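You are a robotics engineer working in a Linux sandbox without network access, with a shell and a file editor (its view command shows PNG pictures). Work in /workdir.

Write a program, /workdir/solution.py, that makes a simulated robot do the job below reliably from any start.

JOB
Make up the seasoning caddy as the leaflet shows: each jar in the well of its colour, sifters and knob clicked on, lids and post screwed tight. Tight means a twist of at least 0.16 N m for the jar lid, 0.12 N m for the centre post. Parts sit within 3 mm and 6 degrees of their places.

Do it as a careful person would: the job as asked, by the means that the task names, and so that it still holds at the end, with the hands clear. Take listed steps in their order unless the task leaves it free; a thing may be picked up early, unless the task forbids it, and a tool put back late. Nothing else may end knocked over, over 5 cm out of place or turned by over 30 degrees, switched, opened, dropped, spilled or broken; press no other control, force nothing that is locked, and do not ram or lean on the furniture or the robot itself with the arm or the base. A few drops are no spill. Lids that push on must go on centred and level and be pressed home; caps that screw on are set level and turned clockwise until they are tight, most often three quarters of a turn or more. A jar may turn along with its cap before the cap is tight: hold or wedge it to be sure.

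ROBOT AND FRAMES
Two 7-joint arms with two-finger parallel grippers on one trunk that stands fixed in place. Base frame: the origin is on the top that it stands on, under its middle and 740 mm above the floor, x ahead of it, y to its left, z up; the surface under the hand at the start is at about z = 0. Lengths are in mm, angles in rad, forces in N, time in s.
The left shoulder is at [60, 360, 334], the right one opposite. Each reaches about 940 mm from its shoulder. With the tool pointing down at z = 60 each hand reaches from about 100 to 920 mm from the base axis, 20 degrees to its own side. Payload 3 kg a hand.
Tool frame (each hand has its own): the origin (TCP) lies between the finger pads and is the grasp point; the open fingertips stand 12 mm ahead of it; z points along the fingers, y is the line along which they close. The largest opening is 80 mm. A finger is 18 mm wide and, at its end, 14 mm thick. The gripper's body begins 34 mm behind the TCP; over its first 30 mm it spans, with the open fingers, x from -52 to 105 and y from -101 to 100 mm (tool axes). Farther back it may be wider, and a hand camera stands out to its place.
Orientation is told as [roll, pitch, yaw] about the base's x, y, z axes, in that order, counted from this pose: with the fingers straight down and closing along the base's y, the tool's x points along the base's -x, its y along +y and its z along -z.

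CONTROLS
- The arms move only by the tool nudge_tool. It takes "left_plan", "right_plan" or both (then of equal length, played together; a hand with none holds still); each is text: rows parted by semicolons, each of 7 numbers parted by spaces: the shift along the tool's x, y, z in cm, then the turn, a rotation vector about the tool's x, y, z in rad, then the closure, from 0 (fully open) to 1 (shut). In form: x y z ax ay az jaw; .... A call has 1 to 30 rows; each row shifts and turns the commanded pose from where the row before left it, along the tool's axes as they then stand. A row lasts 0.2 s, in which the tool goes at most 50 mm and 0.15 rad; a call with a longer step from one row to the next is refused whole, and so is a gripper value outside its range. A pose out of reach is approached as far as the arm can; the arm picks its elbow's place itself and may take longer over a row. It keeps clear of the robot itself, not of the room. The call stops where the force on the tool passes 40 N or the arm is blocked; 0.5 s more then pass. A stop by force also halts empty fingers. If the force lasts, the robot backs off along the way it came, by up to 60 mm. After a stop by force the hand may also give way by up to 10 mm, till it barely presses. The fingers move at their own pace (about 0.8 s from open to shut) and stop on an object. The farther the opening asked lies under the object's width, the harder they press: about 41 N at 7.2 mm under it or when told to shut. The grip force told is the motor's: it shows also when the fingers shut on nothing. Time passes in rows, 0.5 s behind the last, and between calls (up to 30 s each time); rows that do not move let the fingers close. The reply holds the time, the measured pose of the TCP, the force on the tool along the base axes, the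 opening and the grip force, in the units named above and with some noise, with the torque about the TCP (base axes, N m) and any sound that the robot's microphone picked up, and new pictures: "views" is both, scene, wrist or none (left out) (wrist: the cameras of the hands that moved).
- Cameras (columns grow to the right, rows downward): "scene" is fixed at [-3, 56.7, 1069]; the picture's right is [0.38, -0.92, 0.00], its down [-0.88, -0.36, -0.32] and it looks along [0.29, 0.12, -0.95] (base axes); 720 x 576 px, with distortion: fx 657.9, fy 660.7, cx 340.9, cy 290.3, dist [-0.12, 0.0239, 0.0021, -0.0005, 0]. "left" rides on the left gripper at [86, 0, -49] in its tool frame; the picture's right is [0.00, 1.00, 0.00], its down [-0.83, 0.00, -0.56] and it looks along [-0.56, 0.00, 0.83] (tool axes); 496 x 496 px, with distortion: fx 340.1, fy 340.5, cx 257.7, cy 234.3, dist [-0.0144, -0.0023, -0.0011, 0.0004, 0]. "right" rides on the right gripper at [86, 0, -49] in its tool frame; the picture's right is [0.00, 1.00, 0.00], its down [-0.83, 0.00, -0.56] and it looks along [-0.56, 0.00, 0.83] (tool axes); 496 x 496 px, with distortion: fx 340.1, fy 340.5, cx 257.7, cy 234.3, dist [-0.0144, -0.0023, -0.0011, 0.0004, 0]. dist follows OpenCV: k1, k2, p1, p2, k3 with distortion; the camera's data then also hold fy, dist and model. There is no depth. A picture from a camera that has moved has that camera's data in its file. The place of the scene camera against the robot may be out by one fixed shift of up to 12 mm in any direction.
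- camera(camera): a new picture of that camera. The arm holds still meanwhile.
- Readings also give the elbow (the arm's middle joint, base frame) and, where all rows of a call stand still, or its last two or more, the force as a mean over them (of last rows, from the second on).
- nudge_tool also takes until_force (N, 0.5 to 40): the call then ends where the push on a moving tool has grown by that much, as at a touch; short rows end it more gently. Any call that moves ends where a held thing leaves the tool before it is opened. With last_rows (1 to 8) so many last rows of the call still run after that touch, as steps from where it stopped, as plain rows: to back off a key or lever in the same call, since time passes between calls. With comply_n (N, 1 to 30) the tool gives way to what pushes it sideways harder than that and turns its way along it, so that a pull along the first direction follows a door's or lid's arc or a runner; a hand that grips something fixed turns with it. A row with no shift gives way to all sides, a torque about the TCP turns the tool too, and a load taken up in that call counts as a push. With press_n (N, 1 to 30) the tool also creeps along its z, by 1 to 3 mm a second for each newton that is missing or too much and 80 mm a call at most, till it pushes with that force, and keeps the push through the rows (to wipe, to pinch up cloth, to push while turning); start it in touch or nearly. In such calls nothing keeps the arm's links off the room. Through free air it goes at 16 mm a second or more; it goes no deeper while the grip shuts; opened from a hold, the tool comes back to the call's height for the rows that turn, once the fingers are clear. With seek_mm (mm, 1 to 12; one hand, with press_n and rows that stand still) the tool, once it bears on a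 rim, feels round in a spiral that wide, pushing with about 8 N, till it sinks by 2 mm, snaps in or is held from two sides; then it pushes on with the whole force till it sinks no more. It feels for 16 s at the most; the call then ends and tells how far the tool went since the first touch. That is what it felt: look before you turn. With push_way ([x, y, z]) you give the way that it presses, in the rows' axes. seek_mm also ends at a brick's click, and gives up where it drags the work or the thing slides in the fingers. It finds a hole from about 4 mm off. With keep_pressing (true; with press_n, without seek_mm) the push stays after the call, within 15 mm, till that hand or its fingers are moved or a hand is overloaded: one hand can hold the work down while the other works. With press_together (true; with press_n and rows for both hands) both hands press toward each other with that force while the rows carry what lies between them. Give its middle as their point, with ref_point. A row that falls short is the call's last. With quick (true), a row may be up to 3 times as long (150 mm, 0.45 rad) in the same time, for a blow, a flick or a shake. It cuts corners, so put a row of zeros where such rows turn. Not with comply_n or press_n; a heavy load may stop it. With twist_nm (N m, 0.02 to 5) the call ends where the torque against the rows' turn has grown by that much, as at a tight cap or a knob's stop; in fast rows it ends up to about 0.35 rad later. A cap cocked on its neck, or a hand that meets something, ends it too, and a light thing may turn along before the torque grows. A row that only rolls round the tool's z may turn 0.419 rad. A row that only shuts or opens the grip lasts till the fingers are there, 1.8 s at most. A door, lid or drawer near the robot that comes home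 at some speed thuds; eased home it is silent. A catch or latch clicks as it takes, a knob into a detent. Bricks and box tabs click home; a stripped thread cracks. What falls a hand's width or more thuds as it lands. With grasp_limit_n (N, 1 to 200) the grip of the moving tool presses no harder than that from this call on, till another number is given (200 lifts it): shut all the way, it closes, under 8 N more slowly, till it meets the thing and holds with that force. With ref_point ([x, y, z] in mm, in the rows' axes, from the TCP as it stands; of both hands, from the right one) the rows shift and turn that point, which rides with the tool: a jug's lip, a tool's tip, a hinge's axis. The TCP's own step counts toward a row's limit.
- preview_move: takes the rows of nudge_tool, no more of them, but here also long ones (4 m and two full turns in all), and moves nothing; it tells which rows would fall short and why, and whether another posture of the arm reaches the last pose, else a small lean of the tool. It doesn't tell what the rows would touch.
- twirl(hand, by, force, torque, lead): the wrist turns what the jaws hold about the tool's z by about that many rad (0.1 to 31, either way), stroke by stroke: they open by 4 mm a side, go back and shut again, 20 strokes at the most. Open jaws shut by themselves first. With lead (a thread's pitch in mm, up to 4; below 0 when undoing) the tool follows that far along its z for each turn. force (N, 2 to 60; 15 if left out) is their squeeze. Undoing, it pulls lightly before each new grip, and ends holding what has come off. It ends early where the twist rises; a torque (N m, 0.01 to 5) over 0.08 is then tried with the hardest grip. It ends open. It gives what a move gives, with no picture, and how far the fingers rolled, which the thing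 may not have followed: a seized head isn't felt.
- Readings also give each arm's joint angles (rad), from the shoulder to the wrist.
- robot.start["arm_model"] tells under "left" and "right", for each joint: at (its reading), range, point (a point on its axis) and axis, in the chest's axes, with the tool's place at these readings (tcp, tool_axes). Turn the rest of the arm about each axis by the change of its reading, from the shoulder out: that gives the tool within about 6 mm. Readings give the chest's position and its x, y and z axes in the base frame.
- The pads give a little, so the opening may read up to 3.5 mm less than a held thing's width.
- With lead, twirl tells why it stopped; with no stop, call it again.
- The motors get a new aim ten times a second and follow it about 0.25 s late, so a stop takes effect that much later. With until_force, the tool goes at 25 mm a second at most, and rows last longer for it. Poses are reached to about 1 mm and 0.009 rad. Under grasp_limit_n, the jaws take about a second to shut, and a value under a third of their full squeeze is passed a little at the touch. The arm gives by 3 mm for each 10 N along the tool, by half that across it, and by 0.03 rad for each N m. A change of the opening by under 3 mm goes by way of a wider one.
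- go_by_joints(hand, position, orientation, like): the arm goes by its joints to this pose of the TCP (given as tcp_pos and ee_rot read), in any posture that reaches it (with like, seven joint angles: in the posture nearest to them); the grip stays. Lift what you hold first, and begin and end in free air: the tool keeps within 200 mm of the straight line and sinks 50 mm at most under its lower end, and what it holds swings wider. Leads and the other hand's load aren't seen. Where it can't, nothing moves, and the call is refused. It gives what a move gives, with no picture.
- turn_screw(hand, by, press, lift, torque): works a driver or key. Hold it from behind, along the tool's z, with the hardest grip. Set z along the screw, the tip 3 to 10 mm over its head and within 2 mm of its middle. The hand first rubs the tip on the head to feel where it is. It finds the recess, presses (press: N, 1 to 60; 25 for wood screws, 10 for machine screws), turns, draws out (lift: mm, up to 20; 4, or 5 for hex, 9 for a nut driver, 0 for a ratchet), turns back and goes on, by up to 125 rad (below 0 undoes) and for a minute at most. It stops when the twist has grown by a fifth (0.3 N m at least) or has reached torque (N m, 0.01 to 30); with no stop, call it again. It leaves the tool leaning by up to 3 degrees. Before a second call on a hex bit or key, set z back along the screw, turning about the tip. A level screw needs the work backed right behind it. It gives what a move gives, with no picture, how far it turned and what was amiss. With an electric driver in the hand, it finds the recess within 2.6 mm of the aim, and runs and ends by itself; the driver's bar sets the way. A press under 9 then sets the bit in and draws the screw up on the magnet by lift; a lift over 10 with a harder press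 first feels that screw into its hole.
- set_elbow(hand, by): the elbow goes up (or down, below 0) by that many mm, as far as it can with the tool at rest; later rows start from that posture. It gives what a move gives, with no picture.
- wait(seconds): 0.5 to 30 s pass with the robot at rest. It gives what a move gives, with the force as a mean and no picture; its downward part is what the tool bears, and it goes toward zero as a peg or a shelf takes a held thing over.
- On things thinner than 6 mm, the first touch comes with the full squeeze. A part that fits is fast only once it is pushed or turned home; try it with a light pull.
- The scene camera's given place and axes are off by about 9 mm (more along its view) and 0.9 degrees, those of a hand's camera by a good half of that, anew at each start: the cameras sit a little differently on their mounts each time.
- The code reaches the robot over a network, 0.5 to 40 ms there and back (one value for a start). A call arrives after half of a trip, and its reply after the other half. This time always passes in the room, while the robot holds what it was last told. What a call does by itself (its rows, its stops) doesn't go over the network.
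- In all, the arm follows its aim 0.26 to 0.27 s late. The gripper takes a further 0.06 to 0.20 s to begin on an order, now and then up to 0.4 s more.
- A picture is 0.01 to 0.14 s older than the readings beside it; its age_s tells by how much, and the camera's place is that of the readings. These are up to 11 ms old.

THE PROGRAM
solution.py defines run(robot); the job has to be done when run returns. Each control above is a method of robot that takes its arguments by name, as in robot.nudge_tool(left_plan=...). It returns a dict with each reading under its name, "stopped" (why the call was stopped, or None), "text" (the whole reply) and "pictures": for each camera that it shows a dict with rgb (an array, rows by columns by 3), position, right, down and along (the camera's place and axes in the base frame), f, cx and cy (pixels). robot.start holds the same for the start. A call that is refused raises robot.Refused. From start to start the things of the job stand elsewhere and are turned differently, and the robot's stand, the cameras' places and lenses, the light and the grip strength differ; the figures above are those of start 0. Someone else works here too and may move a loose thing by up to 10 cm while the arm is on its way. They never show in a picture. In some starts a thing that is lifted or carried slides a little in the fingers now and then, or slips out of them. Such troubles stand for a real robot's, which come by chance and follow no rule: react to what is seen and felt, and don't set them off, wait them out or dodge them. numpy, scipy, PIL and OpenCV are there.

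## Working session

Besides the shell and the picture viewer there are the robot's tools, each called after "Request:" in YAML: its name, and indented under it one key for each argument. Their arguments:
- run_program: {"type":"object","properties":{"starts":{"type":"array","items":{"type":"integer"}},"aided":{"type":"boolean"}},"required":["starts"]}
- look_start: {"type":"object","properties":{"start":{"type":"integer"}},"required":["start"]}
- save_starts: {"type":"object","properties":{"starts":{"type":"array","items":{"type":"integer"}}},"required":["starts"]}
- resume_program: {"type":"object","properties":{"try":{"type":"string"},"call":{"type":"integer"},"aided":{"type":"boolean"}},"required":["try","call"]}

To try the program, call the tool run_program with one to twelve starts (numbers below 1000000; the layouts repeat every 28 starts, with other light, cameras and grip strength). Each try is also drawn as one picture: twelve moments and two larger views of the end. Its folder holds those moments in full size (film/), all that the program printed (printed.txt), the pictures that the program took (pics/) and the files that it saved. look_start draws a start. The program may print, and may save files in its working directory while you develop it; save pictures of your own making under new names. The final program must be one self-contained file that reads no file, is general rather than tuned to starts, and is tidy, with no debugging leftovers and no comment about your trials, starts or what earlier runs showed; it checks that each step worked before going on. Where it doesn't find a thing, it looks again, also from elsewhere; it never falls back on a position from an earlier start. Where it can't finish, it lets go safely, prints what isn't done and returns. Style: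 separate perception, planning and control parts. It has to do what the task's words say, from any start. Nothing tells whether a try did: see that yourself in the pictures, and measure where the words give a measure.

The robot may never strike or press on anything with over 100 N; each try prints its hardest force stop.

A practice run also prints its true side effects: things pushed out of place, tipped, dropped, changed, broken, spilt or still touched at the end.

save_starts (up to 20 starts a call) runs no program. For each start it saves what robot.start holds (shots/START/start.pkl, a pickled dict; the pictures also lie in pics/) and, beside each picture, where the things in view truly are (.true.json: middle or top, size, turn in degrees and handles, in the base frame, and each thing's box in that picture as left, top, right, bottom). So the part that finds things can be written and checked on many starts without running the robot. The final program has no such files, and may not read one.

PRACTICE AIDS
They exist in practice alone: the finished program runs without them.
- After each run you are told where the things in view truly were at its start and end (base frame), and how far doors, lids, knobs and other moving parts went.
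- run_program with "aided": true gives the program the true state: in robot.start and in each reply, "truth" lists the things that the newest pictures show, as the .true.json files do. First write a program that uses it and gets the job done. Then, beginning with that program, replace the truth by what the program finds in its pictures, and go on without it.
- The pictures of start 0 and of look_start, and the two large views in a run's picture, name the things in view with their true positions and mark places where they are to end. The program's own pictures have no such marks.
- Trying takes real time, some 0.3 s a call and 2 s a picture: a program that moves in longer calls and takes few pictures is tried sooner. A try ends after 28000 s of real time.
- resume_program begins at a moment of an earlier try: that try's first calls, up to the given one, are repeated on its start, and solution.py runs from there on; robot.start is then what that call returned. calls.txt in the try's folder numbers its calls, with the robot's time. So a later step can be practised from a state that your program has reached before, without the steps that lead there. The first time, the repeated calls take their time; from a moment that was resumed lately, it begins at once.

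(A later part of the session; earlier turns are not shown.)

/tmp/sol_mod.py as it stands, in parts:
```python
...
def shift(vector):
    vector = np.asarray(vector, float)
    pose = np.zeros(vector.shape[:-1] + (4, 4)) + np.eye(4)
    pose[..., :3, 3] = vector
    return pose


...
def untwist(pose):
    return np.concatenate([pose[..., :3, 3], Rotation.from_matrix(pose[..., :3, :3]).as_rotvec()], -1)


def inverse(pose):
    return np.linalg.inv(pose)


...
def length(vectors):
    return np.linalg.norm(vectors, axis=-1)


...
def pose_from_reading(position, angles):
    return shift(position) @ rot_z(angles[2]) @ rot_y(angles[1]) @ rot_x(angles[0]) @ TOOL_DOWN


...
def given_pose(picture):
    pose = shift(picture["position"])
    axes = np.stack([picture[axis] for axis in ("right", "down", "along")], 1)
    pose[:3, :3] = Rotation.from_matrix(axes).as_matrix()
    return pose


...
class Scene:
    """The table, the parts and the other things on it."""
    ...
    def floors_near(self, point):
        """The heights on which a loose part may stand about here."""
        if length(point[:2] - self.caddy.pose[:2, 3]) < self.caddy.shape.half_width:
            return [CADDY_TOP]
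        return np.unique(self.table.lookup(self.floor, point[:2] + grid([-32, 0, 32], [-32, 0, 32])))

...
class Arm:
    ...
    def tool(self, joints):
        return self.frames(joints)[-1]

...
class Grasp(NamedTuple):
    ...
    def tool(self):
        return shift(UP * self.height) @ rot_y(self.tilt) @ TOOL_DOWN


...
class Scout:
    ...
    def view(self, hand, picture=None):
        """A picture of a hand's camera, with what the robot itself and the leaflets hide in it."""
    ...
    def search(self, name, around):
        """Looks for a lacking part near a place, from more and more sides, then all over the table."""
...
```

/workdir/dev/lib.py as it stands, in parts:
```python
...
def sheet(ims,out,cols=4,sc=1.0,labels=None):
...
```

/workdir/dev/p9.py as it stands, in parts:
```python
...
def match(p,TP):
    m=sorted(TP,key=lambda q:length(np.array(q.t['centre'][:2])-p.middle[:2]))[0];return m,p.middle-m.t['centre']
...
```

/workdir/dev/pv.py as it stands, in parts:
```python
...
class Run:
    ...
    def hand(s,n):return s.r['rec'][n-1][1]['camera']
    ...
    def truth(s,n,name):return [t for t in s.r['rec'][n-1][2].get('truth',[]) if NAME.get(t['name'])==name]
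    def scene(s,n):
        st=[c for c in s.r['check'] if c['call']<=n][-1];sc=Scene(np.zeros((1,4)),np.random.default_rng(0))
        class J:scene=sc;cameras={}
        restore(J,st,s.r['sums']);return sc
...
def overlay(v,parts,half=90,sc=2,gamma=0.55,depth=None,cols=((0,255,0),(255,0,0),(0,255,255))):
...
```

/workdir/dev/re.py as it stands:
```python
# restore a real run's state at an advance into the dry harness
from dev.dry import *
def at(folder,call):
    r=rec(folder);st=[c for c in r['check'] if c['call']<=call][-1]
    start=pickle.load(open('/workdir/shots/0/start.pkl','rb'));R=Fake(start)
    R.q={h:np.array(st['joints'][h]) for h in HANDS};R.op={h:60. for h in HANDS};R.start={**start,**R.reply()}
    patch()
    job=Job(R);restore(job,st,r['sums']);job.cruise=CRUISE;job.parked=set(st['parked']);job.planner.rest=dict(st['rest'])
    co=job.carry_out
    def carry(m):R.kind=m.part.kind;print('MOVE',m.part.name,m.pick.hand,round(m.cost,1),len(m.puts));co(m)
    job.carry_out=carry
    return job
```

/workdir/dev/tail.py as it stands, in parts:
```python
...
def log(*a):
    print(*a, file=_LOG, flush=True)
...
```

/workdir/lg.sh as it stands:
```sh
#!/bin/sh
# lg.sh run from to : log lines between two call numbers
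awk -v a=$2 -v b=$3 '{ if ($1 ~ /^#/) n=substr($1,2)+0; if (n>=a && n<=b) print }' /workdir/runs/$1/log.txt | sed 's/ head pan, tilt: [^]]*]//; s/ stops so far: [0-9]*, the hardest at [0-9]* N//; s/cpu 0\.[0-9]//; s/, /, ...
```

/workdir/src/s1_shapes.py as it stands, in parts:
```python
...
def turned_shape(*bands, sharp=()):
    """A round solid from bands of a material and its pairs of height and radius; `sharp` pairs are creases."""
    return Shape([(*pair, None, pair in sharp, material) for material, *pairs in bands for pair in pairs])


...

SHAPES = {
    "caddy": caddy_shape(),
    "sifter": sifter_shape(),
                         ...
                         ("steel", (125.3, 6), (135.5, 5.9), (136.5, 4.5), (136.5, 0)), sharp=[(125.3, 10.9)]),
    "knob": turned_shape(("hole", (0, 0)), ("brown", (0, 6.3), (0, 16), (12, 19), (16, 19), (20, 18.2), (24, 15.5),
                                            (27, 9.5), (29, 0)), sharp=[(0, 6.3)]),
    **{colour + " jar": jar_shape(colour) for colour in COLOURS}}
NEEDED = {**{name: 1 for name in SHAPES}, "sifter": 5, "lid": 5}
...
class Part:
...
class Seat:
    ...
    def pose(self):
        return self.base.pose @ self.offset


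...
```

View /tmp/a.jpg

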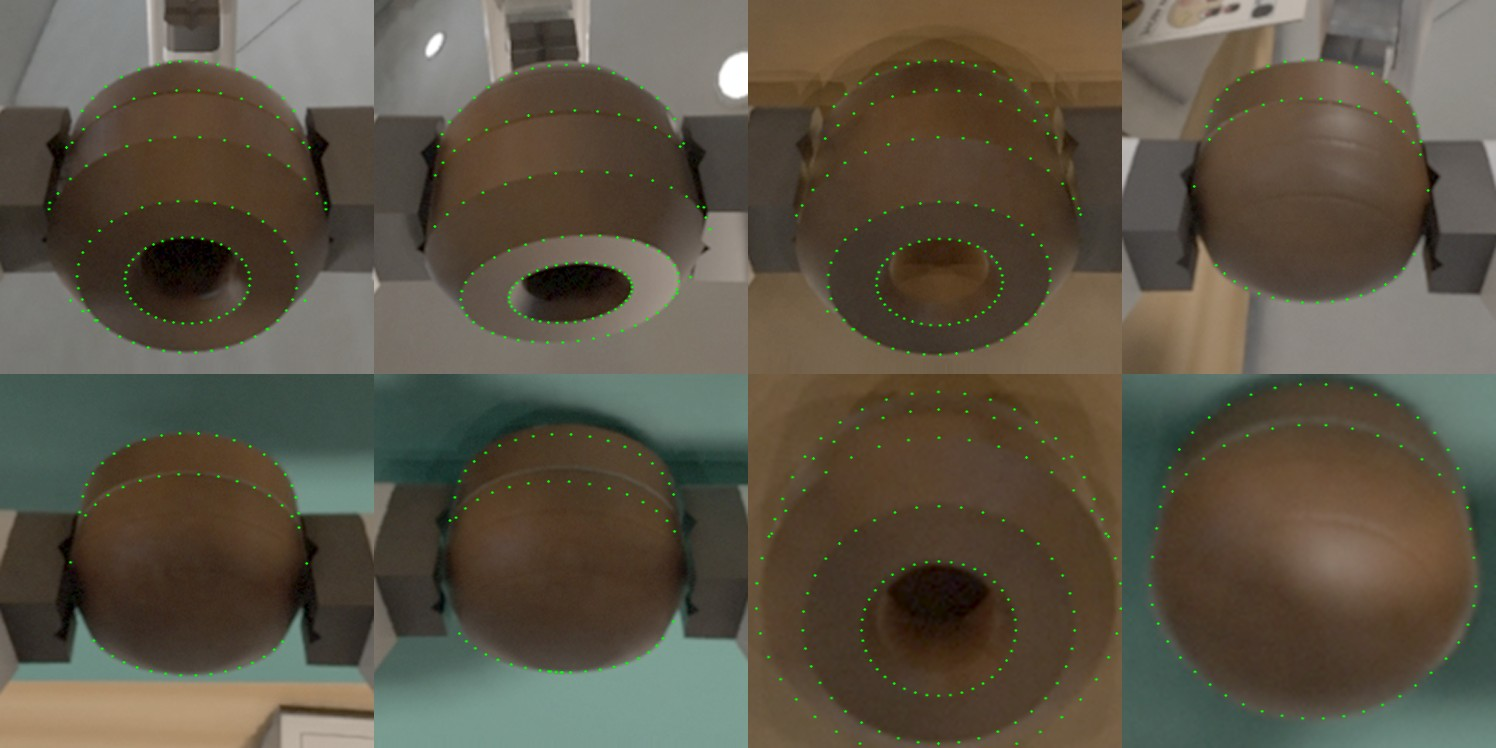

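```bash
cd /workdir; grep -h CONFIRM runs/022_start1/log.txt runs/022_start9/log.txt | sed 's/ at \[[^]]*\]//; s/CONFIRM //; s/grades //; s/  */ /g' | sort -s -k1,1 | cut -c1-150 | awk 'NR%1==0' | head -120
```

```text
blue jar True [0.21, 0.22, -0.05, 0.35, 0.36, 0.23] moved [-1.3 0.6 -0. ] err [ 0.4 2.2 -8.3] tilt 0:0
blue jar True [0.37, 0.01, 0.44, 0.54, 0.12, 0.54] moved [ 0.2 0.2 -0.1] err [-0.1 -0.2 -0.5] tilt 0:0
blue jar True [0.4] moved [ 0.6 1.3 -0. ] err [ 0.3 0.2 -0.5] tilt 0:0
blue jar True [0.51, 0.31, 0.54, 0.5] moved [ 0.2 0.1 -0. ] err [ 0.2 0.2 -0.4] tilt 0:0
blue jar True [0.41] moved [ 0.4 0.5 -0. ] err [ 1. -0.1 -0.9] tilt 0:0
caddy True [0.71, 0.74] moved [0. 0. 0.1] err [-0.2 0.4 -0.1] tilt 0:0
caddy True [0.61, 0.73] moved [0.1 0. 0. ] err [-0.1 0.5 -0. ] tilt 0:0
caddy True [0.75, 0.78] moved [ 0.1 -0. -0. ] err [-0. 0.5 -0.1] tilt 0:0
caddy True [0.72, 0.73] moved [ 0. -0.1 -0.1] err [-0. 0.4 -0.1] tilt 0:0
caddy True [0.46, 0.71] moved [-0. 0. -0.] err [-0.1 0.4 -0.1] tilt 0:0
caddy True [0.13, 0.6] moved [ 0. 0. -0.] err [-0. 0. -0.] tilt 0:0
caddy True [0.64, 0.75] moved [ 0.1 -0.2 -0.1] err [-0. -0.1 -0.7] tilt 0:0
caddy True [0.68, 0.64] moved [-0.1 -0.1 -0.1] err [-0.1 -0.2 -0.8] tilt 0:0
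caddy True [0.68, 0.7] moved [-0.3 0. 0.1] err [-0.4 -0.2 -0.6] tilt 0:0
caddy True [0.75, 0.67] moved [ 0.1 -0.1 0.1] err [-0.3 -0.2 -0.6] tilt 0:0
caddy True [0.63, 0.7] moved [-0.1 0. 0. ] err [-0.4 -0.2 -0.6] tilt 0:0
caddy True [0.25, 0.73] moved [0.3 0.2 0.1] err [-0.1 -0. -0.5] tilt 0:0
green jar True [0.49, 0.44, 0.51, 0.44] moved [ 0.1 -0.5 -0.1] err [-0.4 0. -0.5] tilt 0:0
green jar True [0.44] moved [-0.9 0.5 -0. ] err [ 0.3 -0.5 -0.5] tilt 0:0
green jar False [-0.11] moved [0. 0. 0.] err [ 0.3 0.5 -0.5] tilt 0:0
green jar True [0.31, 0.45, 0.53, 0.38] moved [-1.7 -0.6 -0.1] err [-1.1 -1.2 -0.4] tilt 0:0
green jar True [0.51] moved [ 0.6 -0.2 -0. ] err [ 0.4 0.1 -0.9] tilt 0:0
knob True [0.46, 0.51] moved [-0.6 -1. 1.8] err [-0.8 -8. 1. ] tilt 11:24
knob True [0.34, 0.13] moved [-0.2 0.4 -0. ] err [-6.2 -6.6 -0.5] tilt 0:0
knob True [0.22, 0.09] moved [-0.2 1.7 0. ] err [ 0.8 -1.3 -4.5] tilt 0:90
knob True [0.42, 0.23, 0.25, 0.27] moved [ 1. -1.4 0. ] err [ 4.7 -1.4 -4.5] tilt 0:90
knob True [0.26, 0.27, 0.26, 0.3] moved [1.4 2.4 0. ] err [ 1.8 3. -4.5] tilt 0:90
knob False [-0.63, -0.58] moved [0. 0. 0.] err [-5. 34. -0.5] tilt 0:180
knob True [0.45, 0.33, 0.44, 0.4] moved [-0.2 -1.1 -0. ] err [ 0.8 -0.9 -1.5] tilt 180:180
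knob True [0.41, 0.28, 0.19] moved [ 0.6 0.2 -1. ] err [ 0.6 0.2 -1.5] tilt 180:0
knob True [0.21, 0.12, 0.26, 0.2] moved [-0.3 0.1 0. ] err [ 0.3 0.4 -1.5] tilt 180:0
knob True [0.22, 0.43, 0.37] moved [-0.7 -0.1 -1. ] err [-0.7 -0.1 -1.5] tilt 180:180
knob True [0.47, 0.41, 0.53, 0.42] moved [-0.2 -0.1 -0. ] err [-0.9 -0.2 -1.5] tilt 180:180
knob True [0.47, 0.53] moved [ 0.5 -0.5 0. ] err [ 1.5 -0.5 -0.5] tilt 0:0
knob True [0.43, 0.66] moved [ 0.8 -0.2 1.9] 
knob True [0.16, 0.16] moved [-1.4 1.3 -0. ] 
lid True [0.56, 0.55, 0.64, 0.63] moved [-0.1 0. -0. ] err [-0.5 0.5 -0.8] tilt 0:0
lid True [0.35, 0.36, 0.51, 0.46] moved [-1.2 0.3 -0.1] err [-1.1 0.8 -0.8] tilt 0:0
lid True [0.67, 0.65] moved [-0.4 -0. -0. ] err [-0.4 -0. -0.7] tilt 0:0
lid True [0.55, 0.33, 0.42, 0.17] moved [ 0. -2.9 -0.1] err [-0. -2.7 -0.8] tilt 0:0
lid True [0.67, 0.65] moved [ 0.4 -0.6 -0. ] err [ 0.4 0.4 -0.7] tilt 0:0
lid True [0.7, 0.49, 0.68, 0.52, -0.06, 0.52] moved [-0.3 0.3 0. ] err [-0.2 0.4 -0.7] tilt 0:0
lid True [0.65, 0.59] moved [ 0.4 -0.5 -0. ] err [ 0.4 0.5 -0.7] tilt 0:0
lid True [0.55, 0.34, 0.07, 0.65, 0.11, 0.13] moved [-0.2 0.2 0.5] err [-0.3 0.7 0.3] tilt 12:13
lid True [0.69, 0.66] moved [-0.5 -0.4 -0. ] err [ 0.5 0.6 -0.7] tilt 0:0
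lid True [0.63, 0.65, 0.64, 0.62] moved [ 0.6 -0.5 -0.1] err [ 0.1 -0.1 -0.8] tilt 0:0
lid True [0.64, 0.19, 0.58, 0.61, -0.03, 0.62] moved [-0.2 0.4 -0. ] err [-0.4 0. -0.8] tilt 0:0
lid True [0.58, 0.58, 0.69, 0.65] moved [-0.6 -0. -0.1] err [-0.7 -0.2 -0.8] tilt 0:0
lid True [0.62, 0.19, 0.65, 0.69, 0.25, 0.69] moved [-0.1 0.3 -0. ] err [-0.3 0. -0.8] tilt 0:0
lid True [0.72, 0.68, 0.7, 0.69] moved [0.3 0.4 0. ] err [ 0.3 0.2 -0.7] tilt 0:0
lid True [0.57, 0.58] moved [ 0.3 0.8 -0. ] err [-0.7 -0.2 -0.7] tilt 0:0
lid True [0.63, 0.63] moved [-0.4 0. -0. ] err [ 0.6 -1. -0.7] tilt 0:0
post True [0.43, 0.19, 0.48, 0.67, 0.11, 0.67] moved [ 0.1 0.2 -0. ] err [-0.3 0.7 -0.8] tilt 0:0
post True [0.44] moved [-0.2 0.2 -0. ] err [-0.2 0.2 -0.9] tilt 0:0
post True [0.51, 0.5] moved [0.1 0. 0. ] err [-0.1 0.3 -0.9] tilt 0:0
post True [0.39, 0.46] moved [ 0. -0. -0.] err [-0.1 0.3 -0.9] tilt 0:0
post True [0.45, 0.47] moved [ 0.1 -0. 0. ] err [-0. 0.2 -0.9] tilt 0:0
post True [0.33, 0.45] moved [ 0. -0. -0.] err [ 0. 0.2 -0.9] tilt 0:0
post True [0.67, 0.41, 0.63, 0.67, 0.21, 0.7] moved [ 0. 0.1 -0. ] 
post True [0.57] moved [0.4 0.3 0. ] 
purple jar True [0.5, 0.5, 0.41, 0.36] moved [ 0.1 -0.4 -0.1] err [ 0.5 -0.1 -0.5] tilt 0:0
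purple jar True [0.55] moved [-0.2 -0. -0. ] err [ 0. 0.7 -0.5] tilt 0:0
purple jar False [-0.14] moved [0. 0. 0.] err [ 0.1 -0.5 -0.4] tilt 0:0
purple jar False [-0.19] moved [0. 0. 0.] err [ 0. -0.3 -0.4] tilt 0:0
purple jar False [-0.09] moved [0. 0. 0.] err [ 0. -0.3 -0.5] tilt 0:0
purple jar False [-0.05] moved [0. 0. 0.] err [ 0.1 -0.3 -0.5] tilt 0:0
purple jar False [-0.06] moved [0. 0. 0.] err [ 0.1 -0.4 -0.5] tilt 0:0
purple jar False [-0.03] moved [0. 0. 0.] err [-0.1 -0.3 -0.5] tilt 0:0
purple jar True [0.06, 0.38] moved [-0.2 0.3 -0. ] err [-0. -0.4 -0.5] tilt 0:0
purple jar True [0.08, -0.29] moved [-0. 0. -0.] err [-0.8 0.1 -0.4] tilt 0:0
purple jar True [0.53, 0.44, 0.48, 0.46] moved [ 0.3 0.2 -0. ] err [ 0.4 -0.4 -0.4] tilt 0:0
purple jar True [0.53] moved [-0.5 -0. 0. ] err [-0.5 -0.1 -0.9] tilt 0:0
red jar True [0.5, 0.47, 0.5, 0.54] moved [ 0.2 -0.4 -0. ] err [-0. 0.4 -0.4] tilt 0:0
red jar True [0.54, 0.45, 0.51, 0.53] moved [ 0.2 -0.1 -0. ] err [ 0. 0.2 -0.4] tilt 0:0
red jar True [0.46] moved [-0.1 -0.4 -0. ] err [-0.3 0.4 -0.3] tilt 0:0
red jar True [0.47, 0.4, 0.41, 0.56, 0.29, 0.55] moved [-0.1 0.1 -0. ] err [-0.4 0.1 -0.4] tilt 0:0
red jar True [0.6] moved [-1.3 -0.9 -0. ] err [-0.7 0.1 -0.9] tilt 0:0
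sifter True [0.69, 0.69, 0.82, 0.82] moved [ 0.1 -0.1 0. ] err [ 0. 0.2 -0.7] tilt 0:0
sifter True [0.67, -0.0, 0.66, 0.64, -0.27, 0.64] moved [ 0.2 -0.1 -0.1] err [-0.2 0.6 -0.9] tilt 0:0
sifter True [0.62, 0.62] moved [1.5 0.1 0. ] err [ 0.5 0.1 -0.7] tilt 0:0
sifter True [0.67, -0.02, 0.11, 0.8, -0.01, 0.34] moved [ 0.2 -0.1 0.3] err [ 0.1 0.7 -0.4] tilt 17:16
sifter False [-0.23, -0.14] moved [0. 0. 0.] err [ 3. -5. -0.7] tilt 0:0
sifter True [0.62, 0.62, 0.61, 0.61] moved [ 0.2 -0.1 -0. ] err [-0. 0.3 -0.7] tilt 0:0
sifter True [0.61, 0.62, 0.6, 0.62] moved [-0.3 -0.1 -0. ] err [-0.5 -0. -0.8] tilt 0:0
sifter True [0.6, 0.62] moved [ 0.9 -2.4 0. ] err [-0.1 0.6 -0.7] tilt 0:0
sifter True [0.54, 0.51, 0.62, 0.53] moved [ 1.1 1.1 -0. ] err [ 0.8 1.5 -0.7] tilt 0:0
sifter False [-0.13, -0.15] moved [0. 0. 0.] err [-2. 7. -0.7] tilt 0:0
sifter True [0.68, 0.67, 0.72, 0.73] moved [0.1 0. 0. ] err [ 0.4 0. -0.7] tilt 0:0
sifter True [0.54] moved [ 1.2 -1.3 0. ] err [-0.2 -0. 0.3] tilt 0:0
sifter True [0.6] moved [ 0.3 0.1 -0. ] err [ 0.4 -0.4 0.3] tilt 0:0
sifter True [0.58] moved [ 0.2 -0.3 0. ] err [-0.1 0.1 0.3] tilt 0:0
sifter True [0.59] moved [ 0.1 -0.3 0. ] err [0.1 0.4 0.2] tilt 0:0
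sifter True [0.59] moved [-0.1 -0.6 0. ] err [-0. -0.4 0.3] tilt 0:0
sifter True [0.67, -0.08, 0.67, 0.76, -0.0, 0.76] moved [ 0.4 -0.1 0. ] err [-0.2 0.3 -0.8] tilt 0:0
sifter True [0.65, 0.65, 0.78, 0.78] moved [0.4 0.1 0. ] err [ 0.2 -0. -0.7] tilt 0:0
sifter True [0.5, 0.68, 0.72, 0.72] moved [-0.1 0.4 -0. ] err [-0.2 -0. -0.7] tilt 0:0
sifter False [-0.94, -0.92] moved [0. 0. 0.] err [ 3.7 -52.2 -0.7] tilt 0:0
sifter True [0.58, 0.58, 0.68, 0.68] moved [ 0.1 0.2 -0. ] err [-0.4 -0.4 -0.7] tilt 0:0
sifter False [-0.01, -0.06] moved [0. 0. 0.] err [ 3. -7. -0.7] tilt 0:0
sifter True [0.62, 0.62, 0.68, 0.56] moved [-0.2 0.7 -0. ] err [-0.2 0.5 -0.8] tilt 0:0
sifter True [0.62, 0.64, 0.63, 0.62] moved [ 0.2 0.2 -0. ] err [ 0.3 0.3 -0.7] tilt 0:0
sifter True [0.62, 0.6] moved [-1.1 0. -0. ] err [-1.1 -1. -0.7] tilt 0:0
sifter True [0.45] moved [ 1.2 -0.3 -0. ] err [ 1. -0.6 -0.3] tilt 0:0
sifter True [0.6] moved [1.6 0.4 0. ] err [-0.1 0.6 -0.3] tilt 0:0
sifter True [0.5] moved [0.3 0.6 0. ] err [-0.4 0.6 -0.3] tilt 0:0
sifter True [0.44] moved [-0.4 0.6 -0. ] err [-1. 0.5 -0.3] tilt 0:0
sifter True [0.55] moved [ 0.4 -0.9 0. ] err [ 0.4 -0.1 -0.3] tilt 0:0
sifter True [0.56, 0.49] moved [0.4 0.4 0. ] err [ 0.8 -0.7 -0.2] tilt 0:0
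yellow jar True [0.44, 0.36, 0.43, 0.39] moved [-0.3 -0.5 -0.1] err [-0.5 -0.5 -0.4] tilt 0:0
yellow jar True [0.26, -0.15, -0.28, 0.42, -0.18, -0.07] moved [0.1 0. 0.6] err [ 0.8 0.6 -0.5] tilt 83:84
yellow jar True [0.35, 0.34] moved [ 1.1 0.5 -0.1] err [ 0.1 -0.5 -0.4] tilt 0:0
yellow jar True [0.44, 0.32] moved [ 0.9 0.7 -0. ] err [-0.1 -0.3 -0.3] tilt 0:0
yellow jar True [0.45] moved [-1.1 1.2 -0. ] err [-0.4 0.2 -0.3] tilt 0:0
yellow jar True [0.49, 0.43, 0.38, 0.36] moved [-0.1 0.3 -0. ] err [-0.1 -0. -0.4] tilt 0:0
yellow jar True [0.51] moved [ 0.6 -0.7 -0. ] err [-0.2 -0.4 -0.9] tilt 0:0
```

```bash
cd /workdir; grep -h HELD runs/022_start1/log.txt | sed 's/HELD //; s/  */ /g' | cut -c1-170 | head -70
```

```text
purple jar grade -0.39 change [ 0.4 -0.3 0. 0.1 -0.3 -0.2] given err [-0.3 0. -0.5] tilt 0:0 seen err [-0. -0.3 -0.5] tilt 0:0
purple jar grade 0.46 change [ 0.2 0.2 0.2 0.1 -0. 0.1] given err [ 0.9 0.2 -0.4] tilt 1:0 seen err [ 0.6 0.2 -0.6] tilt 1:0
green jar grade -0.19 change [ 0.2 -0. 0.2 -0.2 -0.3 -0.2] given err [ 0.6 0.1 -0.5] tilt 0:0 seen err [ 0.5 0.1 -0.6] tilt 0:0
green jar grade 0.56 change [-0. -0. -0.1 0.1 0. -0. ] given err [-0.1 0.5 -0.7] tilt 0:0 seen err [-0.1 0.5 -0.6] tilt 0:0
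blue jar grade -0.12 change [ 2.5 0.2 -3.1 0.1 -0.9 0. ] given err [-0. 2.3 -8.3] tilt 0:0 seen err [ 0. 0.9 -4.8] tilt 1:0
blue jar grade -0.14 change [-0.4 0. 0.3 -0.1 -0.1 0.5] given err [ 0.9 -0.1 -0.5] tilt 0:0 seen err [ 0.5 -0.1 -0.8] tilt 0:0
blue jar grade -0.14 change [-1.7 -0.4 1.3 0. 1.1 -0.2] given err [-0.3 -0.2 2.4] tilt 0:0 seen err [-0.3 0.9 0.7] tilt 1:0
yellow jar grade -0.44 change [-0.2 -0.2 0.1 -0. -0.8 -0.2] given err [-0.5 -0.5 -0.4] tilt 0:0 seen err [-0.2 -0. -0.4] tilt 1:0
yellow jar grade -0.38 change [-0.4 -0.4 0. -0.8 -1. -0.3] given err [ 0.1 0.3 -0.2] tilt 1:0 seen err [ 0.6 1. -0.2] tilt 2:0
red jar grade -0.18 change [-0.4 -0.2 0.6 -0.4 0.1 -0.1] given err [ 0.2 -0.4 -0.4] tilt 0:0 seen err [ 0.2 -0.3 -1.1] tilt 0:0
red jar grade -0.07 change [-0.2 0.1 0.2 -0.3 -0. 0.1] given err [ 0.5 -0.4 -0.4] tilt 0:0 seen err [ 0.3 -0.5 -0.6] tilt 0:0
red jar grade -0.07 change [ 0. -0.2 -0.1 -0.2 0. -0.4] given err [-0.2 -0.1 -0.4] tilt 0:0 seen err [-0.1 -0.1 -0.3] tilt 1:0
yellow jar grade -0.41 change [ 0.3 -0.2 -0.3 -0.3 -2.5 0.3] given err [ 0.1 0.3 -0.6] tilt 83:84 seen err [ 0.3 -0.1 0.5] tilt 85:84
yellow jar grade -0.36 change [-0.4 0.2 -0. -0.2 0.3 0.5] given err [ 0.9 0.1 -0.6] tilt 3:1 seen err [ 1. 0.1 -0.8] tilt 2:1
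yellow jar grade 0.52 change [-0.5 -0.1 -0.1 0. -0.4 -0.4] given err [ 0.1 -0.4 -0.4] tilt 0:0 seen err [ 0.7 -0.4 -0.3] tilt 0:0
yellow jar grade -0.49 change [ 0. -0.1 0.2 0.1 0. -0.2] given err [0. 0.5 0.1] tilt 0:0 seen err [ 0.1 0.4 -0.1] tilt 0:0
yellow jar grade -0.5 change [-0.5 0. 0.3 -0.1 -0.1 -0. ] given err [-0.1 -0.3 -0.3] tilt 0:0 seen err [ 0. 0. -0.8] tilt 0:0
yellow jar grade -0.48 change [ 0.1 -0.1 0.4 0.1 0.3 -0.1] given err [ 0.2 -0. -1.1] tilt 0:0 seen err [-0.2 0. -1.4] tilt 0:0
sifter grade 0.58 change [-0.1 0.1 0.1 -0. 0.3 0. ] given err [-0.3 0.3 -0.7] tilt 0:0 seen err [-0.2 0.2 -0.8] tilt 0:0
sifter grade 0.09 change [-0.1 -0.1 -0. -0.1 0.3 -0. ] given err [ 0.2 -0.3 -0.5] tilt 0:0 seen err [ 0.1 -0.4 -0.5] tilt 1:0
sifter grade -0.05 change [-0. -0.1 -0.2 0.1 0.1 -0. ] given err [-0.3 0.5 -0.9] tilt 0:0 seen err [-0.1 0.6 -0.6] tilt 0:0
sifter grade -0.15 change [ 0.1 0.1 0. -0. 0.1 0. ] given err [ 0.1 -0.6 -0.4] tilt 0:0 seen err [ 0.2 -0.6 -0.5] tilt 0:0
sifter grade -0.03 change [-0.3 -0.2 0.1 -0.2 0.2 -0. ] given err [ 0.6 0.1 -0.7] tilt 0:0 seen err [ 0.3 -0.1 -0.7] tilt 0:0
sifter grade 0.14 change [-0.2 0.1 0.4 0.2 0. 0. ] given err [ 0.4 0.5 -0.4] tilt 0:0 seen err [ 0.4 0.3 -0.8] tilt 0:0
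sifter grade 0.51 change [-0.3 0.2 -0.4 1.1 0.3 -0. ] given err [ 0.2 0.7 -0.4] tilt 17:17 seen err [0.2 0.8 0. ] tilt 17:17
sifter grade 0.51 change [ 0.4 0.1 -0.2 0.1 0.3 -0. ] given err [ 0.8 0.6 -0.2] tilt 1:1 seen err [ 0.5 0.4 -0. ] tilt 1:1
sifter grade 0.2 change [-0.5 -0.1 -0.1 0.1 0.2 0. ] given err [ 0.1 -0.3 -0.7] tilt 0:0 seen err [-0.4 -0.1 -0.6] tilt 0:0
sifter grade 0.03 change [-0.2 -0.1 0. -0.2 -0.1 0. ] given err [-0. 0.3 -0.7] tilt 0:0 seen err [ 0.2 0.4 -0.7] tilt 0:0
sifter grade 0.39 change [ 0.6 -0.2 -0.5 0. -0.2 0. ] given err [-0.4 -0. -0.8] tilt 0:0 seen err [-0.2 -0.2 0. ] tilt 0:0
sifter grade 0.25 change [-6.1 -0.3 4.1 -0.1 -4.1 -0.1] given err [0.4 0.6 0.8] tilt 0:0 seen err [-0.3 4.1 -6. ] tilt 4:0
sifter grade -0.22 change [ 0.2 -0.1 -0.2 0. 0.4 0. ] given err [ 0.1 0.7 -0.7] tilt 0:0 seen err [ 0.3 0.4 -0.5] tilt 0:0
sifter grade 0.31 change [ 0.1 0. -0. 0. 0.1 0. ] given err [-0.1 -0.4 -0.2] tilt 0:0 seen err [-0.2 -0.3 -0.2] tilt 0:0
sifter grade -0.52 change [-0.5 0.5 0.9 -0. 0.2 0. ] given err [ 0.8 1.5 -0.7] tilt 0:0 seen err [ 0.9 0.9 -1.6] tilt 0:0
sifter grade -0.08 change [-0.5 0.4 0.2 -0.2 -0.1 0. ] given err [ 1.6 0.1 -1.1] tilt 0:0 seen err [ 1.3 -0.5 -1.3] tilt 0:0
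sifter grade 0.53 change [-0.1 -0.1 -0.1 -0.1 0.4 0. ] given err [-0.3 0.1 -0.7] tilt 0:0 seen err [-0.4 0. -0.6] tilt 0:0
sifter grade 0.28 change [ 0.1 0.1 -0.1 -0. 0.2 0. ] given err [-0.1 0.4 0.1] tilt 1:0 seen err [0. 0.5 0.2] tilt 1:0
lid grade 0.08 change [ 0.4 0. -0.2 -0.2 0.7 0.1] given err [ 0.4 0.3 -0.8] tilt 0:0 seen err [ 0.8 0.1 -0.6] tilt 1:0
lid grade -0.28 change [-0.1 -0. 0. 0.1 -0.3 -0. ] given err [0.2 0.3 0.1] tilt 1:0 seen err [0.3 0.2 0.1] tilt 0:0
lid grade 0.13 change [-0.2 0.1 0.1 -0.2 0.3 -0.1] given err [-1.1 0.9 -0.8] tilt 0:0 seen err [-0.9 0.9 -1. ] tilt 0:0
lid grade 0.54 change [0.8 0.2 0.7 0.1 0. 0. ] given err [-1. -0.4 -0.2] tilt 1:0 seen err [-1.8 -1. -0.6] tilt 1:0
lid grade -0.03 change [-0.2 0.2 -0.5 -0.2 0.5 0. ] given err [-0.7 -0.2 -0.7] tilt 0:0 seen err [-0.4 -0.2 -0.3] tilt 1:0
lid grade -0.08 change [ 0. -0.2 0.1 0.3 0.1 -0. ] given err [-0.1 -0.4 0.2] tilt 1:0 seen err [ 0.2 -0.3 0.1] tilt 1:0
lid grade 0.01 change [ 0.8 0.8 0.6 -0.1 0.4 -0. ] given err [ 0.8 -2.8 -0.8] tilt 0:0 seen err [ 0.3 -3.7 -1.5] tilt 0:0
lid grade 0.66 change [-1.7 -0.2 0.8 -0.1 -0.1 0. ] given err [ 3. 3.1 -1.4] tilt 0:0 seen err [ 1.9 1.6 -1.8] tilt 0:0
lid grade 0.05 change [ 0.1 -0.1 -0.3 0.1 0.5 -0. ] given err [-0. 0.1 -0.7] tilt 0:0 seen err [-0.2 0.2 -0.4] tilt 1:0
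lid grade -0.3 change [-0.3 0.4 0.4 0. -0.1 -0. ] given err [-0.1 -0.4 0.5] tilt 1:0 seen err [-0. 0.1 0.1] tilt 0:0
lid grade 0.54 change [ 0.8 -0.2 -0.6 0.1 0.3 0. ] given err [ 0.1 0.5 -0.7] tilt 0:0 seen err [ 0.7 -0.2 -0.2] tilt 0:0
lid grade 0.49 change [-0.1 0.4 -0.1 0.1 0.1 -0. ] given err [ 0.2 -0.2 -0.1] tilt 0:0 seen err [-0.1 -0.3 -0. ] tilt 0:0
lid grade 0.15 change [ 0.4 -0.1 -0.5 0.4 0.6 -0. ] given err [-0.5 0.5 -0.7] tilt 0:0 seen err [-0.3 0. -0.2] tilt 1:0
lid grade -0.11 change [-0.1 0. 0.3 0. 0.2 -0. ] given err [-0.3 0.2 0.4] tilt 1:1 seen err [-0.3 0.1 0.1] tilt 1:1
lid grade -0.31 change [ 0.6 -0. -0.5 -0.1 -0.3 -0. ] given err [-0.3 0.1 -0.7] tilt 12:13 seen err [ 0.4 0.2 -0.5] tilt 12:13
lid grade -0.17 change [ 0.1 0. -0.4 0.1 -0. -0. ] given err [ 0.9 -0.4 0.1] tilt 0:0 seen err [ 1. -0.5 0.4] tilt 0:0
lid grade 0.08 change [ 0.4 -0.1 -0.3 -0.1 0.6 0. ] given err [ 0.6 -0.1 -0.7] tilt 0:0 seen err [ 1. -0.2 -0.4] tilt 1:0
lid grade -0.32 change [-0.4 0.1 0.3 0.3 -0.4 -0. ] given err [-0. 0. 0.4] tilt 1:0 seen err [0.5 0.1 0.1] tilt 1:0
post grade 0.57 change [-0.2 -0. 0.2 -0.1 -0.1 0. ] given err [-0.4 0.7 -0.8] tilt 0:0 seen err [-0.3 0.4 -1. ] tilt 0:0
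post grade 0.59 change [ 0.3 -0.1 0. 0.1 -0.2 0. ] given err [ 0.2 0.4 -0.6] tilt 0:0 seen err [ 0.3 0.6 -0.7] tilt 0:0
knob grade 0.3 change [-0.8 0. 0.3 0. 11.1 0. ] given err [ 0.5 -8. 1. ] tilt 11:23 seen err [ 0.5 -8. 1.1] tilt 22:23
knob grade -0.32 change [-1.9 -0. 0.9 -0.2 18.2 0.2] given err [-1.4 -7.6 -0.2] tilt 11:20 seen err [-1.2 -7. -0.2] tilt 29:20
knob grade 0.4 change [ -0.6 -0. 4.5 0. -17.3 0. ] given err [-6.7 -7.1 -0.5] tilt 0:0 seen err [-5.4 -5.9 -4.7] tilt 17:0
knob grade 0.01 change [-0.3 0.1 0. -0.1 0.4 -0. ] given err [-4.3 5.9 -4.6] tilt 17:1 seen err [-4.1 5.7 -4.7] tilt 17:1
knob grade -0.02 change [ -2.2 0.2 0.9 -0.1 -11.8 -0.1] given err [-6. 8.7 -4.3] tilt 17:51 seen err [-3.8 5.4 -4.6] tilt 29:51
knob grade -0.05 change [ 0.5 -0. -1. -0. -13.3 -0. ] given err [ 2.2 6.3 -2.8] tilt 18:63 seen err [ 1.7 4.4 -0.6] tilt 31:63
knob grade 0.27 change [ -0.2 -0.1 0.3 -0.1 -16.4 -0.1] given err [-1.4 -5.2 0.4] tilt 17:76 seen err [-0.8 -2.9 1.5] tilt 34:76
knob grade -0.11 change [ 0.3 0. -0.5 -0. -2.6 -0. ] given err [ 2.9 3. -5.5] tilt 0:89 seen err [ 2.8 2.9 -5. ] tilt 3:89
knob grade 0.06 change [-1.4 0.2 -0.7 -0.1 4.6 0. ] given err [ 0.9 -4.1 -5.4] tilt 3:89 seen err [ 1.5 -4.8 -4.6] tilt 2:89
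knob grade -0.04 change [ 2.5 -0.4 -2. 0.2 18.4 -0. ] given err [ 2.4 -4.6 -4.7] tilt 2:90 seen err [-0.1 -1.6 -3.1] tilt 16:90
knob grade -0.21 change [-0.4 -0.2 -0.4 -0.2 13. 0.1] given err [-2.1 -2.4 -1.7] tilt 3:76 seen err [-2.1 -2. -0.8] tilt 10:76
knob grade 0.21 change [-0.4 -0.1 0.1 0.4 -0.2 0.1] given err [ 0.1 0.1 -1.5] tilt 180:178 seen err [ 0.3 0.4 -1.7] tilt 180:178
knob grade -0.06 change [-0.9 -0. 0.8 -0.1 -0.3 -0. ] given err [-0.5 -1.6 -0.1] tilt 90:90 seen err [ 0. -2.5 0.4] tilt 89:90
knob grade -0.22 change [-11.7 -0.5 1.9 -0.1 17.7 0. ] given err [ 0.8 -0.4 0. ] tilt 90:90 seen err [ 7.3 1. -7.1] tilt 103:90
```

```bash
cd /workdir; export OMP_NUM_THREADS=1 OPENBLAS_NUM_THREADS=1
python - <<'E'
from dev.ed import sub
sub('s1_shapes.py','''    "knob": turned_shape(("hole", (0, 0)), ("brown", (0, 6.3), (0, 16), (12, 19), (16, 19), (20, 18.2), (24, 15.5),
                                            (27, 9.5), (29, 0)), sharp=[(0, 6.3)]),
''','''    "knob": turned_shape(("hole", (0, 0)), ("brown", *KNOB_CREASES, (20, 18.8), (24, 15.9), (27, 8.8), (28.6, 3),
                                            (29, 0)), sharp=KNOB_CREASES),
''')
sub('s1_shapes.py','''SHAPES = {
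''','''KNOB_CREASES = [(0, 7.8), (0, 13.8), (4.6, 19.2), (13.3, 19.1)]
SHAPES = {
''')
E
cat > dev/cf.py <<'E'
# offline test of Scene.confirm on recorded close views
from dev.pv import *
import re as _re
def events(folder):
    n=0;out=[]
    for l in open(f'/workdir/runs/{folder}/log.txt'):
        m=_re.match(r'\s+#(\d+) camera',l)
        if m:n=int(m[1])
        m=_re.match(r'CONFIRM (.*?) (True|False) grades .* at \[([^\]]*)\]',l)
        if m and (not out or out[-1][0]!=n):out.append((n,m[1],np.array(m[3].split(),float),l))
    return out
def case(R,n,name,at):
    sc=R.scene(n);c=[p for p in sc.parts if p.name==name];ts=R.truth(n,name)
    if not c or not ts:return None
    p=min(c,key=lambda p:length(p.middle-at));t=min(ts,key=lambda t:length(at-t['centre']))
    if length(p.middle-at)>15 or length(at-t['centre'])>20:return None
    return sc,p,t,R.view(n)
E
cat > /tmp/b.py <<'E'
from dev.cf import *
R=Run('022_start1');ims=[]
for n,name,at,l in events('022_start1'):
    if 'err [ 0.4  2.2 -8.3]' in l or ' -2.7 -0.8]' in l or '[-1.1  0.8 -0.8]' in l or 'False [-0.14]' in l or '[0.08, -0.29]' in l or '[-1.1 -1.2 -0.4]' in l or '[0.13, 0.6]' in l or '[ 0.8  1.5 -0.7]' in l:
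        sc,p,t,v=case(R,n,name,at);print(n,name,t['centre'],p.middle,p.base is not None,sc.floors_near(p.middle),length(v.pose[:3,3]-p.middle))
        a=Part(name,shift(at-p.middle)@p.pose);b=Part(name,shift(t['centre']-p.middle)@p.pose)
        ims.append(overlay(v,[b,a],125,1.5))
sheet(ims,'/tmp/a.jpg',4)
E
python /tmp/b.py
```

```text
94 blue jar [213.0, 899.0, 56.0] [214.77 900.59  47.72] False [0. 8.] 148.9469721547248
402 sifter [134.0, 101.0, 5.0] [133.71 101.4    4.29] False [0.] 142.48798558223137
481 lid [243.0, 324.0, 19.0] [243.04 324.48  18.24] False [8.] 140.54371379019878
534 lid [115.0, 223.0, 11.0] [114.94 223.16  10.3 ] False [0.] 138.73972517495093
583 purple jar [286.0, 559.0, 58.0] [285.22 559.05  57.65] True [27.9] 146.58199708748973
701 caddy [348.0, 512.0, 20.0] [347.99 512.03  19.99] False [27.9] 222.8023809071937
```

View /tmp/a.jpg

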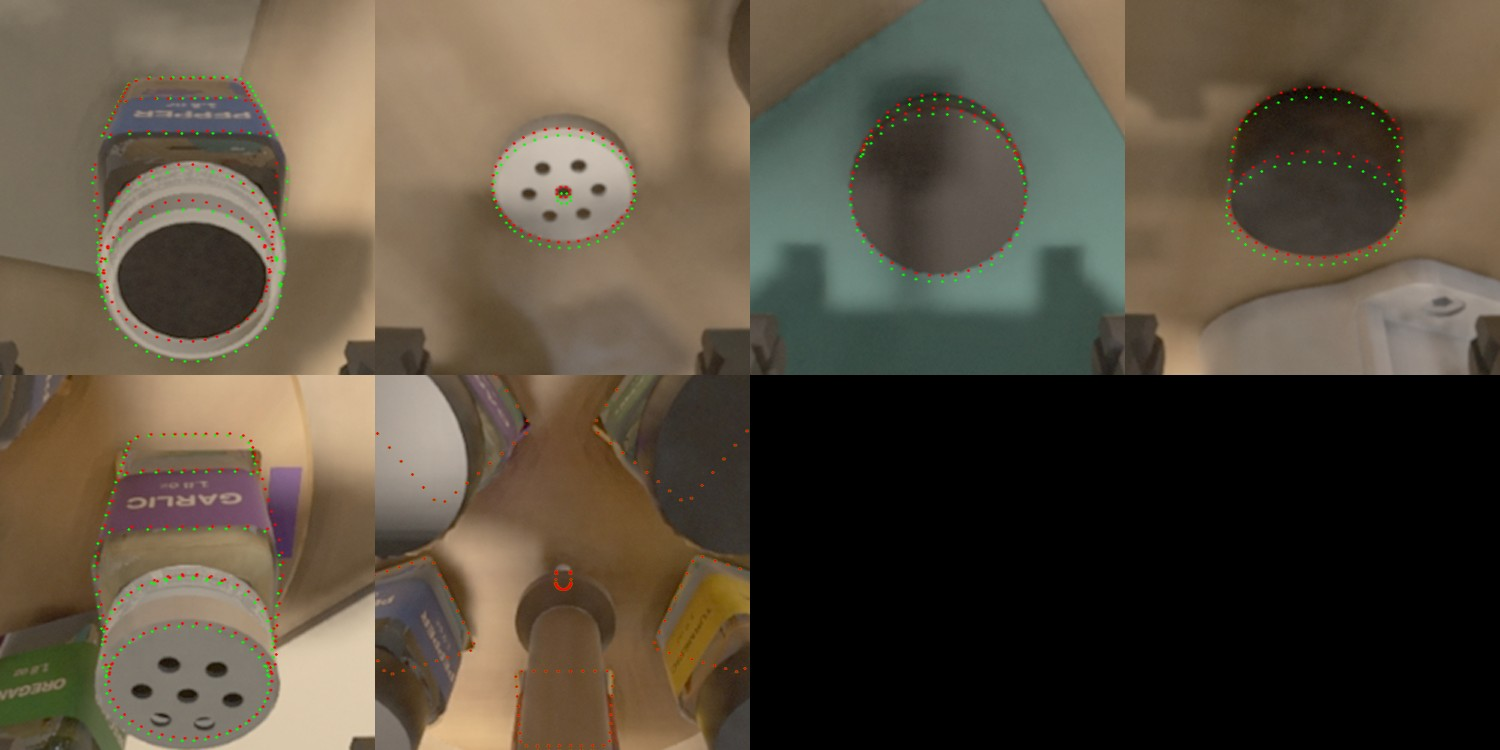

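```bash
cd /workdir; export OMP_NUM_THREADS=1 OPENBLAS_NUM_THREADS=1
./lg.sh 022_start1 531 538 220; ./lg.sh 022_start1 399 404 220
cat > /tmp/b.py <<'E'
from dev.cf import *
for f in ('022_start1','022_start9'):
  R=Run(f)
  for n,name,at,l in events(f):
    m=_re.search(r'err \[([^\]]*)\]',l) if 0 else __import__('re').search(r'err \[([^\]]*)\]',l)
    if not m or 'False' in l or name=='knob':continue
    e=np.array(m[1].split(),float);h=R.hand(n);p=R.r['rec'][n-1][2]['pictures'][h];prev=R.r['rec'][n-2]
    T=given_pose(p)@inverse(R.cams[h].mount);d=untwist(inverse(R.tool(n))@T)
    aim=pose_from_reading(prev[1]['position'],prev[1]['orientation']) if prev[0]=='go_by_joints' else None
    if length(e[:2])>1.0 or n%5==0:print(n,name,e,prev[0],p.get('age_s'),'cam-vs-reading',np.round(d*[1,1,1,57,57,57],1),'' if aim is None else np.round(untwist(inverse(aim)@T)*[1,1,1,57,57,57],1))
E
python /tmp/b.py
```

```text
  #531 1138.9 go_by r  p=[418.6,-277.9,632.0] e=[0.04,-0.34,0.2] F=[-0.3,0.3,-0.1] T=[0,0.0,0.01] op=61.2 
  #532 1141.0 go_by r  p=[491.2,0.6,398.8] e=[0.04,-0.28,0.94] F=[-0.4,-0.2,0.2] T=[-0.02,0.01,-0.01] op=61.2 
  #533 1143.1 go_by r  p=[117.9,212.8,68.7] e=[0,-0.2,1.87] F=[-0.7,0.7,-0.1] T=[0,-0.02,0] op=61.2 
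  #534 camera right 
CONFIRM lid True grades [0.55,0.33,0.42,0.17] moved [ 0.  -2.9 -0.1] at [115.  220.3  10.2] err [-0.  -2.7 -0.8] tilt 0:0
  #535 1146.9 nudge15 r {'until_force': 5} p=[116.1,220.1,13.9] e=[0,-0.2,1.87] F=[-0.2,-0.1,-0.5] T=[0.03,-0.01,-0.01] op=61.2 
  #536 1147.7 go_by r  p=[114.5,219.9,14.5] e=[0,-0.2,1.88] F=[0.2,-0.5,-1.3] T=[0.01,0,-0.01] op=61.2 
  #537 1149.4 nudge1 r  p=[114.9,219.9,14.4] e=[0,-0.2,1.88] F=[0.1,0,0.0] T=[0.01,0,-0.01] op=45.4 
  #538 camera right 
HELD lid grade 0.01 change [ 0.8  0.8  0.6 -0.1  0.4 -0. ] given err [ 0.8 -2.8 -0.8] tilt 0:0 seen err [ 0.3 -3.7 -1.5] tilt 0:0
  #399 855.1 go_by r  p=[133.4,100.9,174.2] e=[0,0,-2.18] F=[1.1,0.9,0.6] T=[-0.01,0.04,0.01] op=80.0 
  #400 856.3 go_by r  p=[134.0,100.3,69.2] e=[0,0,-2.18] F=[0.4,0.3,-0.2] T=[-0.01,0.05,-0.05] op=80.0 
  #401 857.5 nudge1 r  p=[134.0,100.3,69.2] e=[0,0,-2.18] F=[-0.2,-0.3,0.4] T=[0,0.03,-0.01] op=52.6 
  #402 camera right 
CONFIRM sifter True grades [0.54,0.51,0.62,0.53] moved [ 1.1  1.1 -0. ] at [134.8 102.5   4.3] err [ 0.8  1.5 -0.7] tilt 0:0
  #403 861.5 nudge16 r {'until_force': 5} p=[134.9,103.1,14.4] e=[0,0,-2.17] F=[-0.7,-0.3,0] T=[-0.04,-0.03,-0.01] op=52.6 
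  #404 863.2 nudge1 r  p=[135.1,102.9,14.3] e=[0,0,-2.17] F=[1.2,0.2,0.1] T=[0.04,0.02,-0.03] op=37.7 
65 purple jar [ 0.5 -0.1 -0.5] nudge_tool 0.033 cam-vs-reading [-0.  -0.4  0.1  0.1  0.  -0. ] 
94 blue jar [ 0.4  2.2 -8.3] go_by_joints 0.02 cam-vs-reading [ 0.  -0.2 -0.   0.1 -0.  -0. ] [0.1 0.3 0.2 0.1 0.2 0.3]
110 blue jar [-0.1 -0.2 -0.5] go_by_joints 0.036 cam-vs-reading [ 0.3 -0.2  0.2  0.1  0.1  0.1] [-0.3  0.3 -0.3 -0.   0.3  0.2]
170 caddy [-0.   0.4 -0.1] go_by_joints 0.036 cam-vs-reading [ 0.1 -0.  -0.   0.1 -0.   0. ] [ 0.  -0.2 -0.4 -0.1 -0.1 -0.1]
260 blue jar [ 0.3  0.2 -0.5] go_by_joints 0.039 cam-vs-reading [ 0.2  0.   0.2 -0.   0.1  0.1] [-0.1 -0.1 -0.  -0.   0.2  0.1]
290 sifter [-0.   0.3 -0.7] go_by_joints 0.025 cam-vs-reading [ 0.3 -0.   0.3  0.1  0.1  0. ] [ 0.4 -0.1  0.1  0.2 -0.   0.2]
402 sifter [ 0.8  1.5 -0.7] nudge_tool 0.049 cam-vs-reading [-0.9  0.4  0.1  0.   0.   0. ] 
430 sifter [ 0.4  0.  -0.7] go_by_joints 0.047 cam-vs-reading [ 0.4 -0.  -0.1 -0.1  0.1  0. ] [ 0.2  0.7 -0.1  0.   0.2 -0.1]
481 lid [-1.1  0.8 -0.8] nudge_tool 0.02 cam-vs-reading [-0.7  0.6 -0.1 -0.   0.   0. ] 
534 lid [-0.  -2.7 -0.8] go_by_joints 0.034 cam-vs-reading [ 0.3  1.2 -0.1  0.1  0.   0. ] [ 0.1  1.5  0.1  0.1 -0.1 -0.1]
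650 lid [-0.3  0.7  0.3] go_by_joints 0.042 cam-vs-reading [ 0.1 -0.1  0.   0.1  0.1 -0. ] [ 0.6 -0.   0.2  0.   0.2  0.2]
82 green jar [-1.1 -1.2 -0.4] nudge_tool 0.044 cam-vs-reading [ 0.3  0.5 -0.2  0.   0.   0. ] 
115 blue jar [ 0.2  0.2 -0.4] go_by_joints 0.041 cam-vs-reading [-0.3 -0.2 -0.5 -0.  -0.   0.1] [-0.3 -0.1 -0.3  0.  -0.  -0. ]
130 red jar [-0.4  0.1 -0.4] go_by_joints 0.029 cam-vs-reading [ 0.  -0.1  0.1  0.1 -0.   0.1] [ 0.2  0.1  0.4  0.  -0.  -0.1]
155 green jar [ 0.4  0.1 -0.9] go_by_joints 0.035 cam-vs-reading [ 0.2  0.  -0.2  0.  -0.   0. ] [ 0.2  0.3  0.1 -0.2  0.2  0. ]
230 sifter [-0.2  0.5 -0.8] go_by_joints 0.025 cam-vs-reading [-0.2  0.4 -0.2  0.1  0.  -0. ] [-0.1  0.4  0.2 -0.1  0.1 -0. ]
268 sifter [-1.1 -1.  -0.7] go_by_joints 0.046 cam-vs-reading [ 0.3  0.  -0.   0.  -0.  -0. ] [-0.4  0.1 -0.1  0.  -0.   0.2]
276 blue jar [ 1.  -0.1 -0.9] go_by_joints 0.041 cam-vs-reading [-0.5  0.5 -0.5  0.1  0.   0.1] [-0.6  0.8 -0.  -0.2  0.   0.4]
292 sifter [ 1.  -0.6 -0.3] go_by_joints 0.021 cam-vs-reading [-0.8  0.9 -0.   0.  -0.  -0. ] [-0.6  0.4  0.3 -0.1 -0.   0.2]
386 sifter [-1.   0.5 -0.3] go_by_joints 0.032 cam-vs-reading [-0.   0.1 -0.   0.1  0.1  0.1] [ 0.5  0.2  0.3 -0.  -0.   0. ]
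440 lid [-0.7 -0.2 -0.7] go_by_joints 0.044 cam-vs-reading [-0.1  0.  -0.3 -0.   0.1  0.1] [-0.7  0.5 -0.3 -0.  -0.1 -0. ]
475 lid [ 0.6 -1.  -0.7] go_by_joints 0.018 cam-vs-reading [ 0.2  1.4 -0.4  0.  -0.   0.1] [ 0.3  1.2 -0.1 -0.1  0.1  0.1]
483 sifter [ 0.8 -0.7 -0.2] go_by_joints 0.02 cam-vs-reading [-0.8  0.8 -0.5  0.   0.1  0.1] [-0.5  1.4  0.1 -0.3  0.1  0.1]
515 caddy [-0.1 -0.  -0.5] go_by_joints 0.047 cam-vs-reading [-0.1 -0.  -0.1  0.   0.   0.1] [-0.3  0.2 -0.4  0.2  0.   0.1]
```

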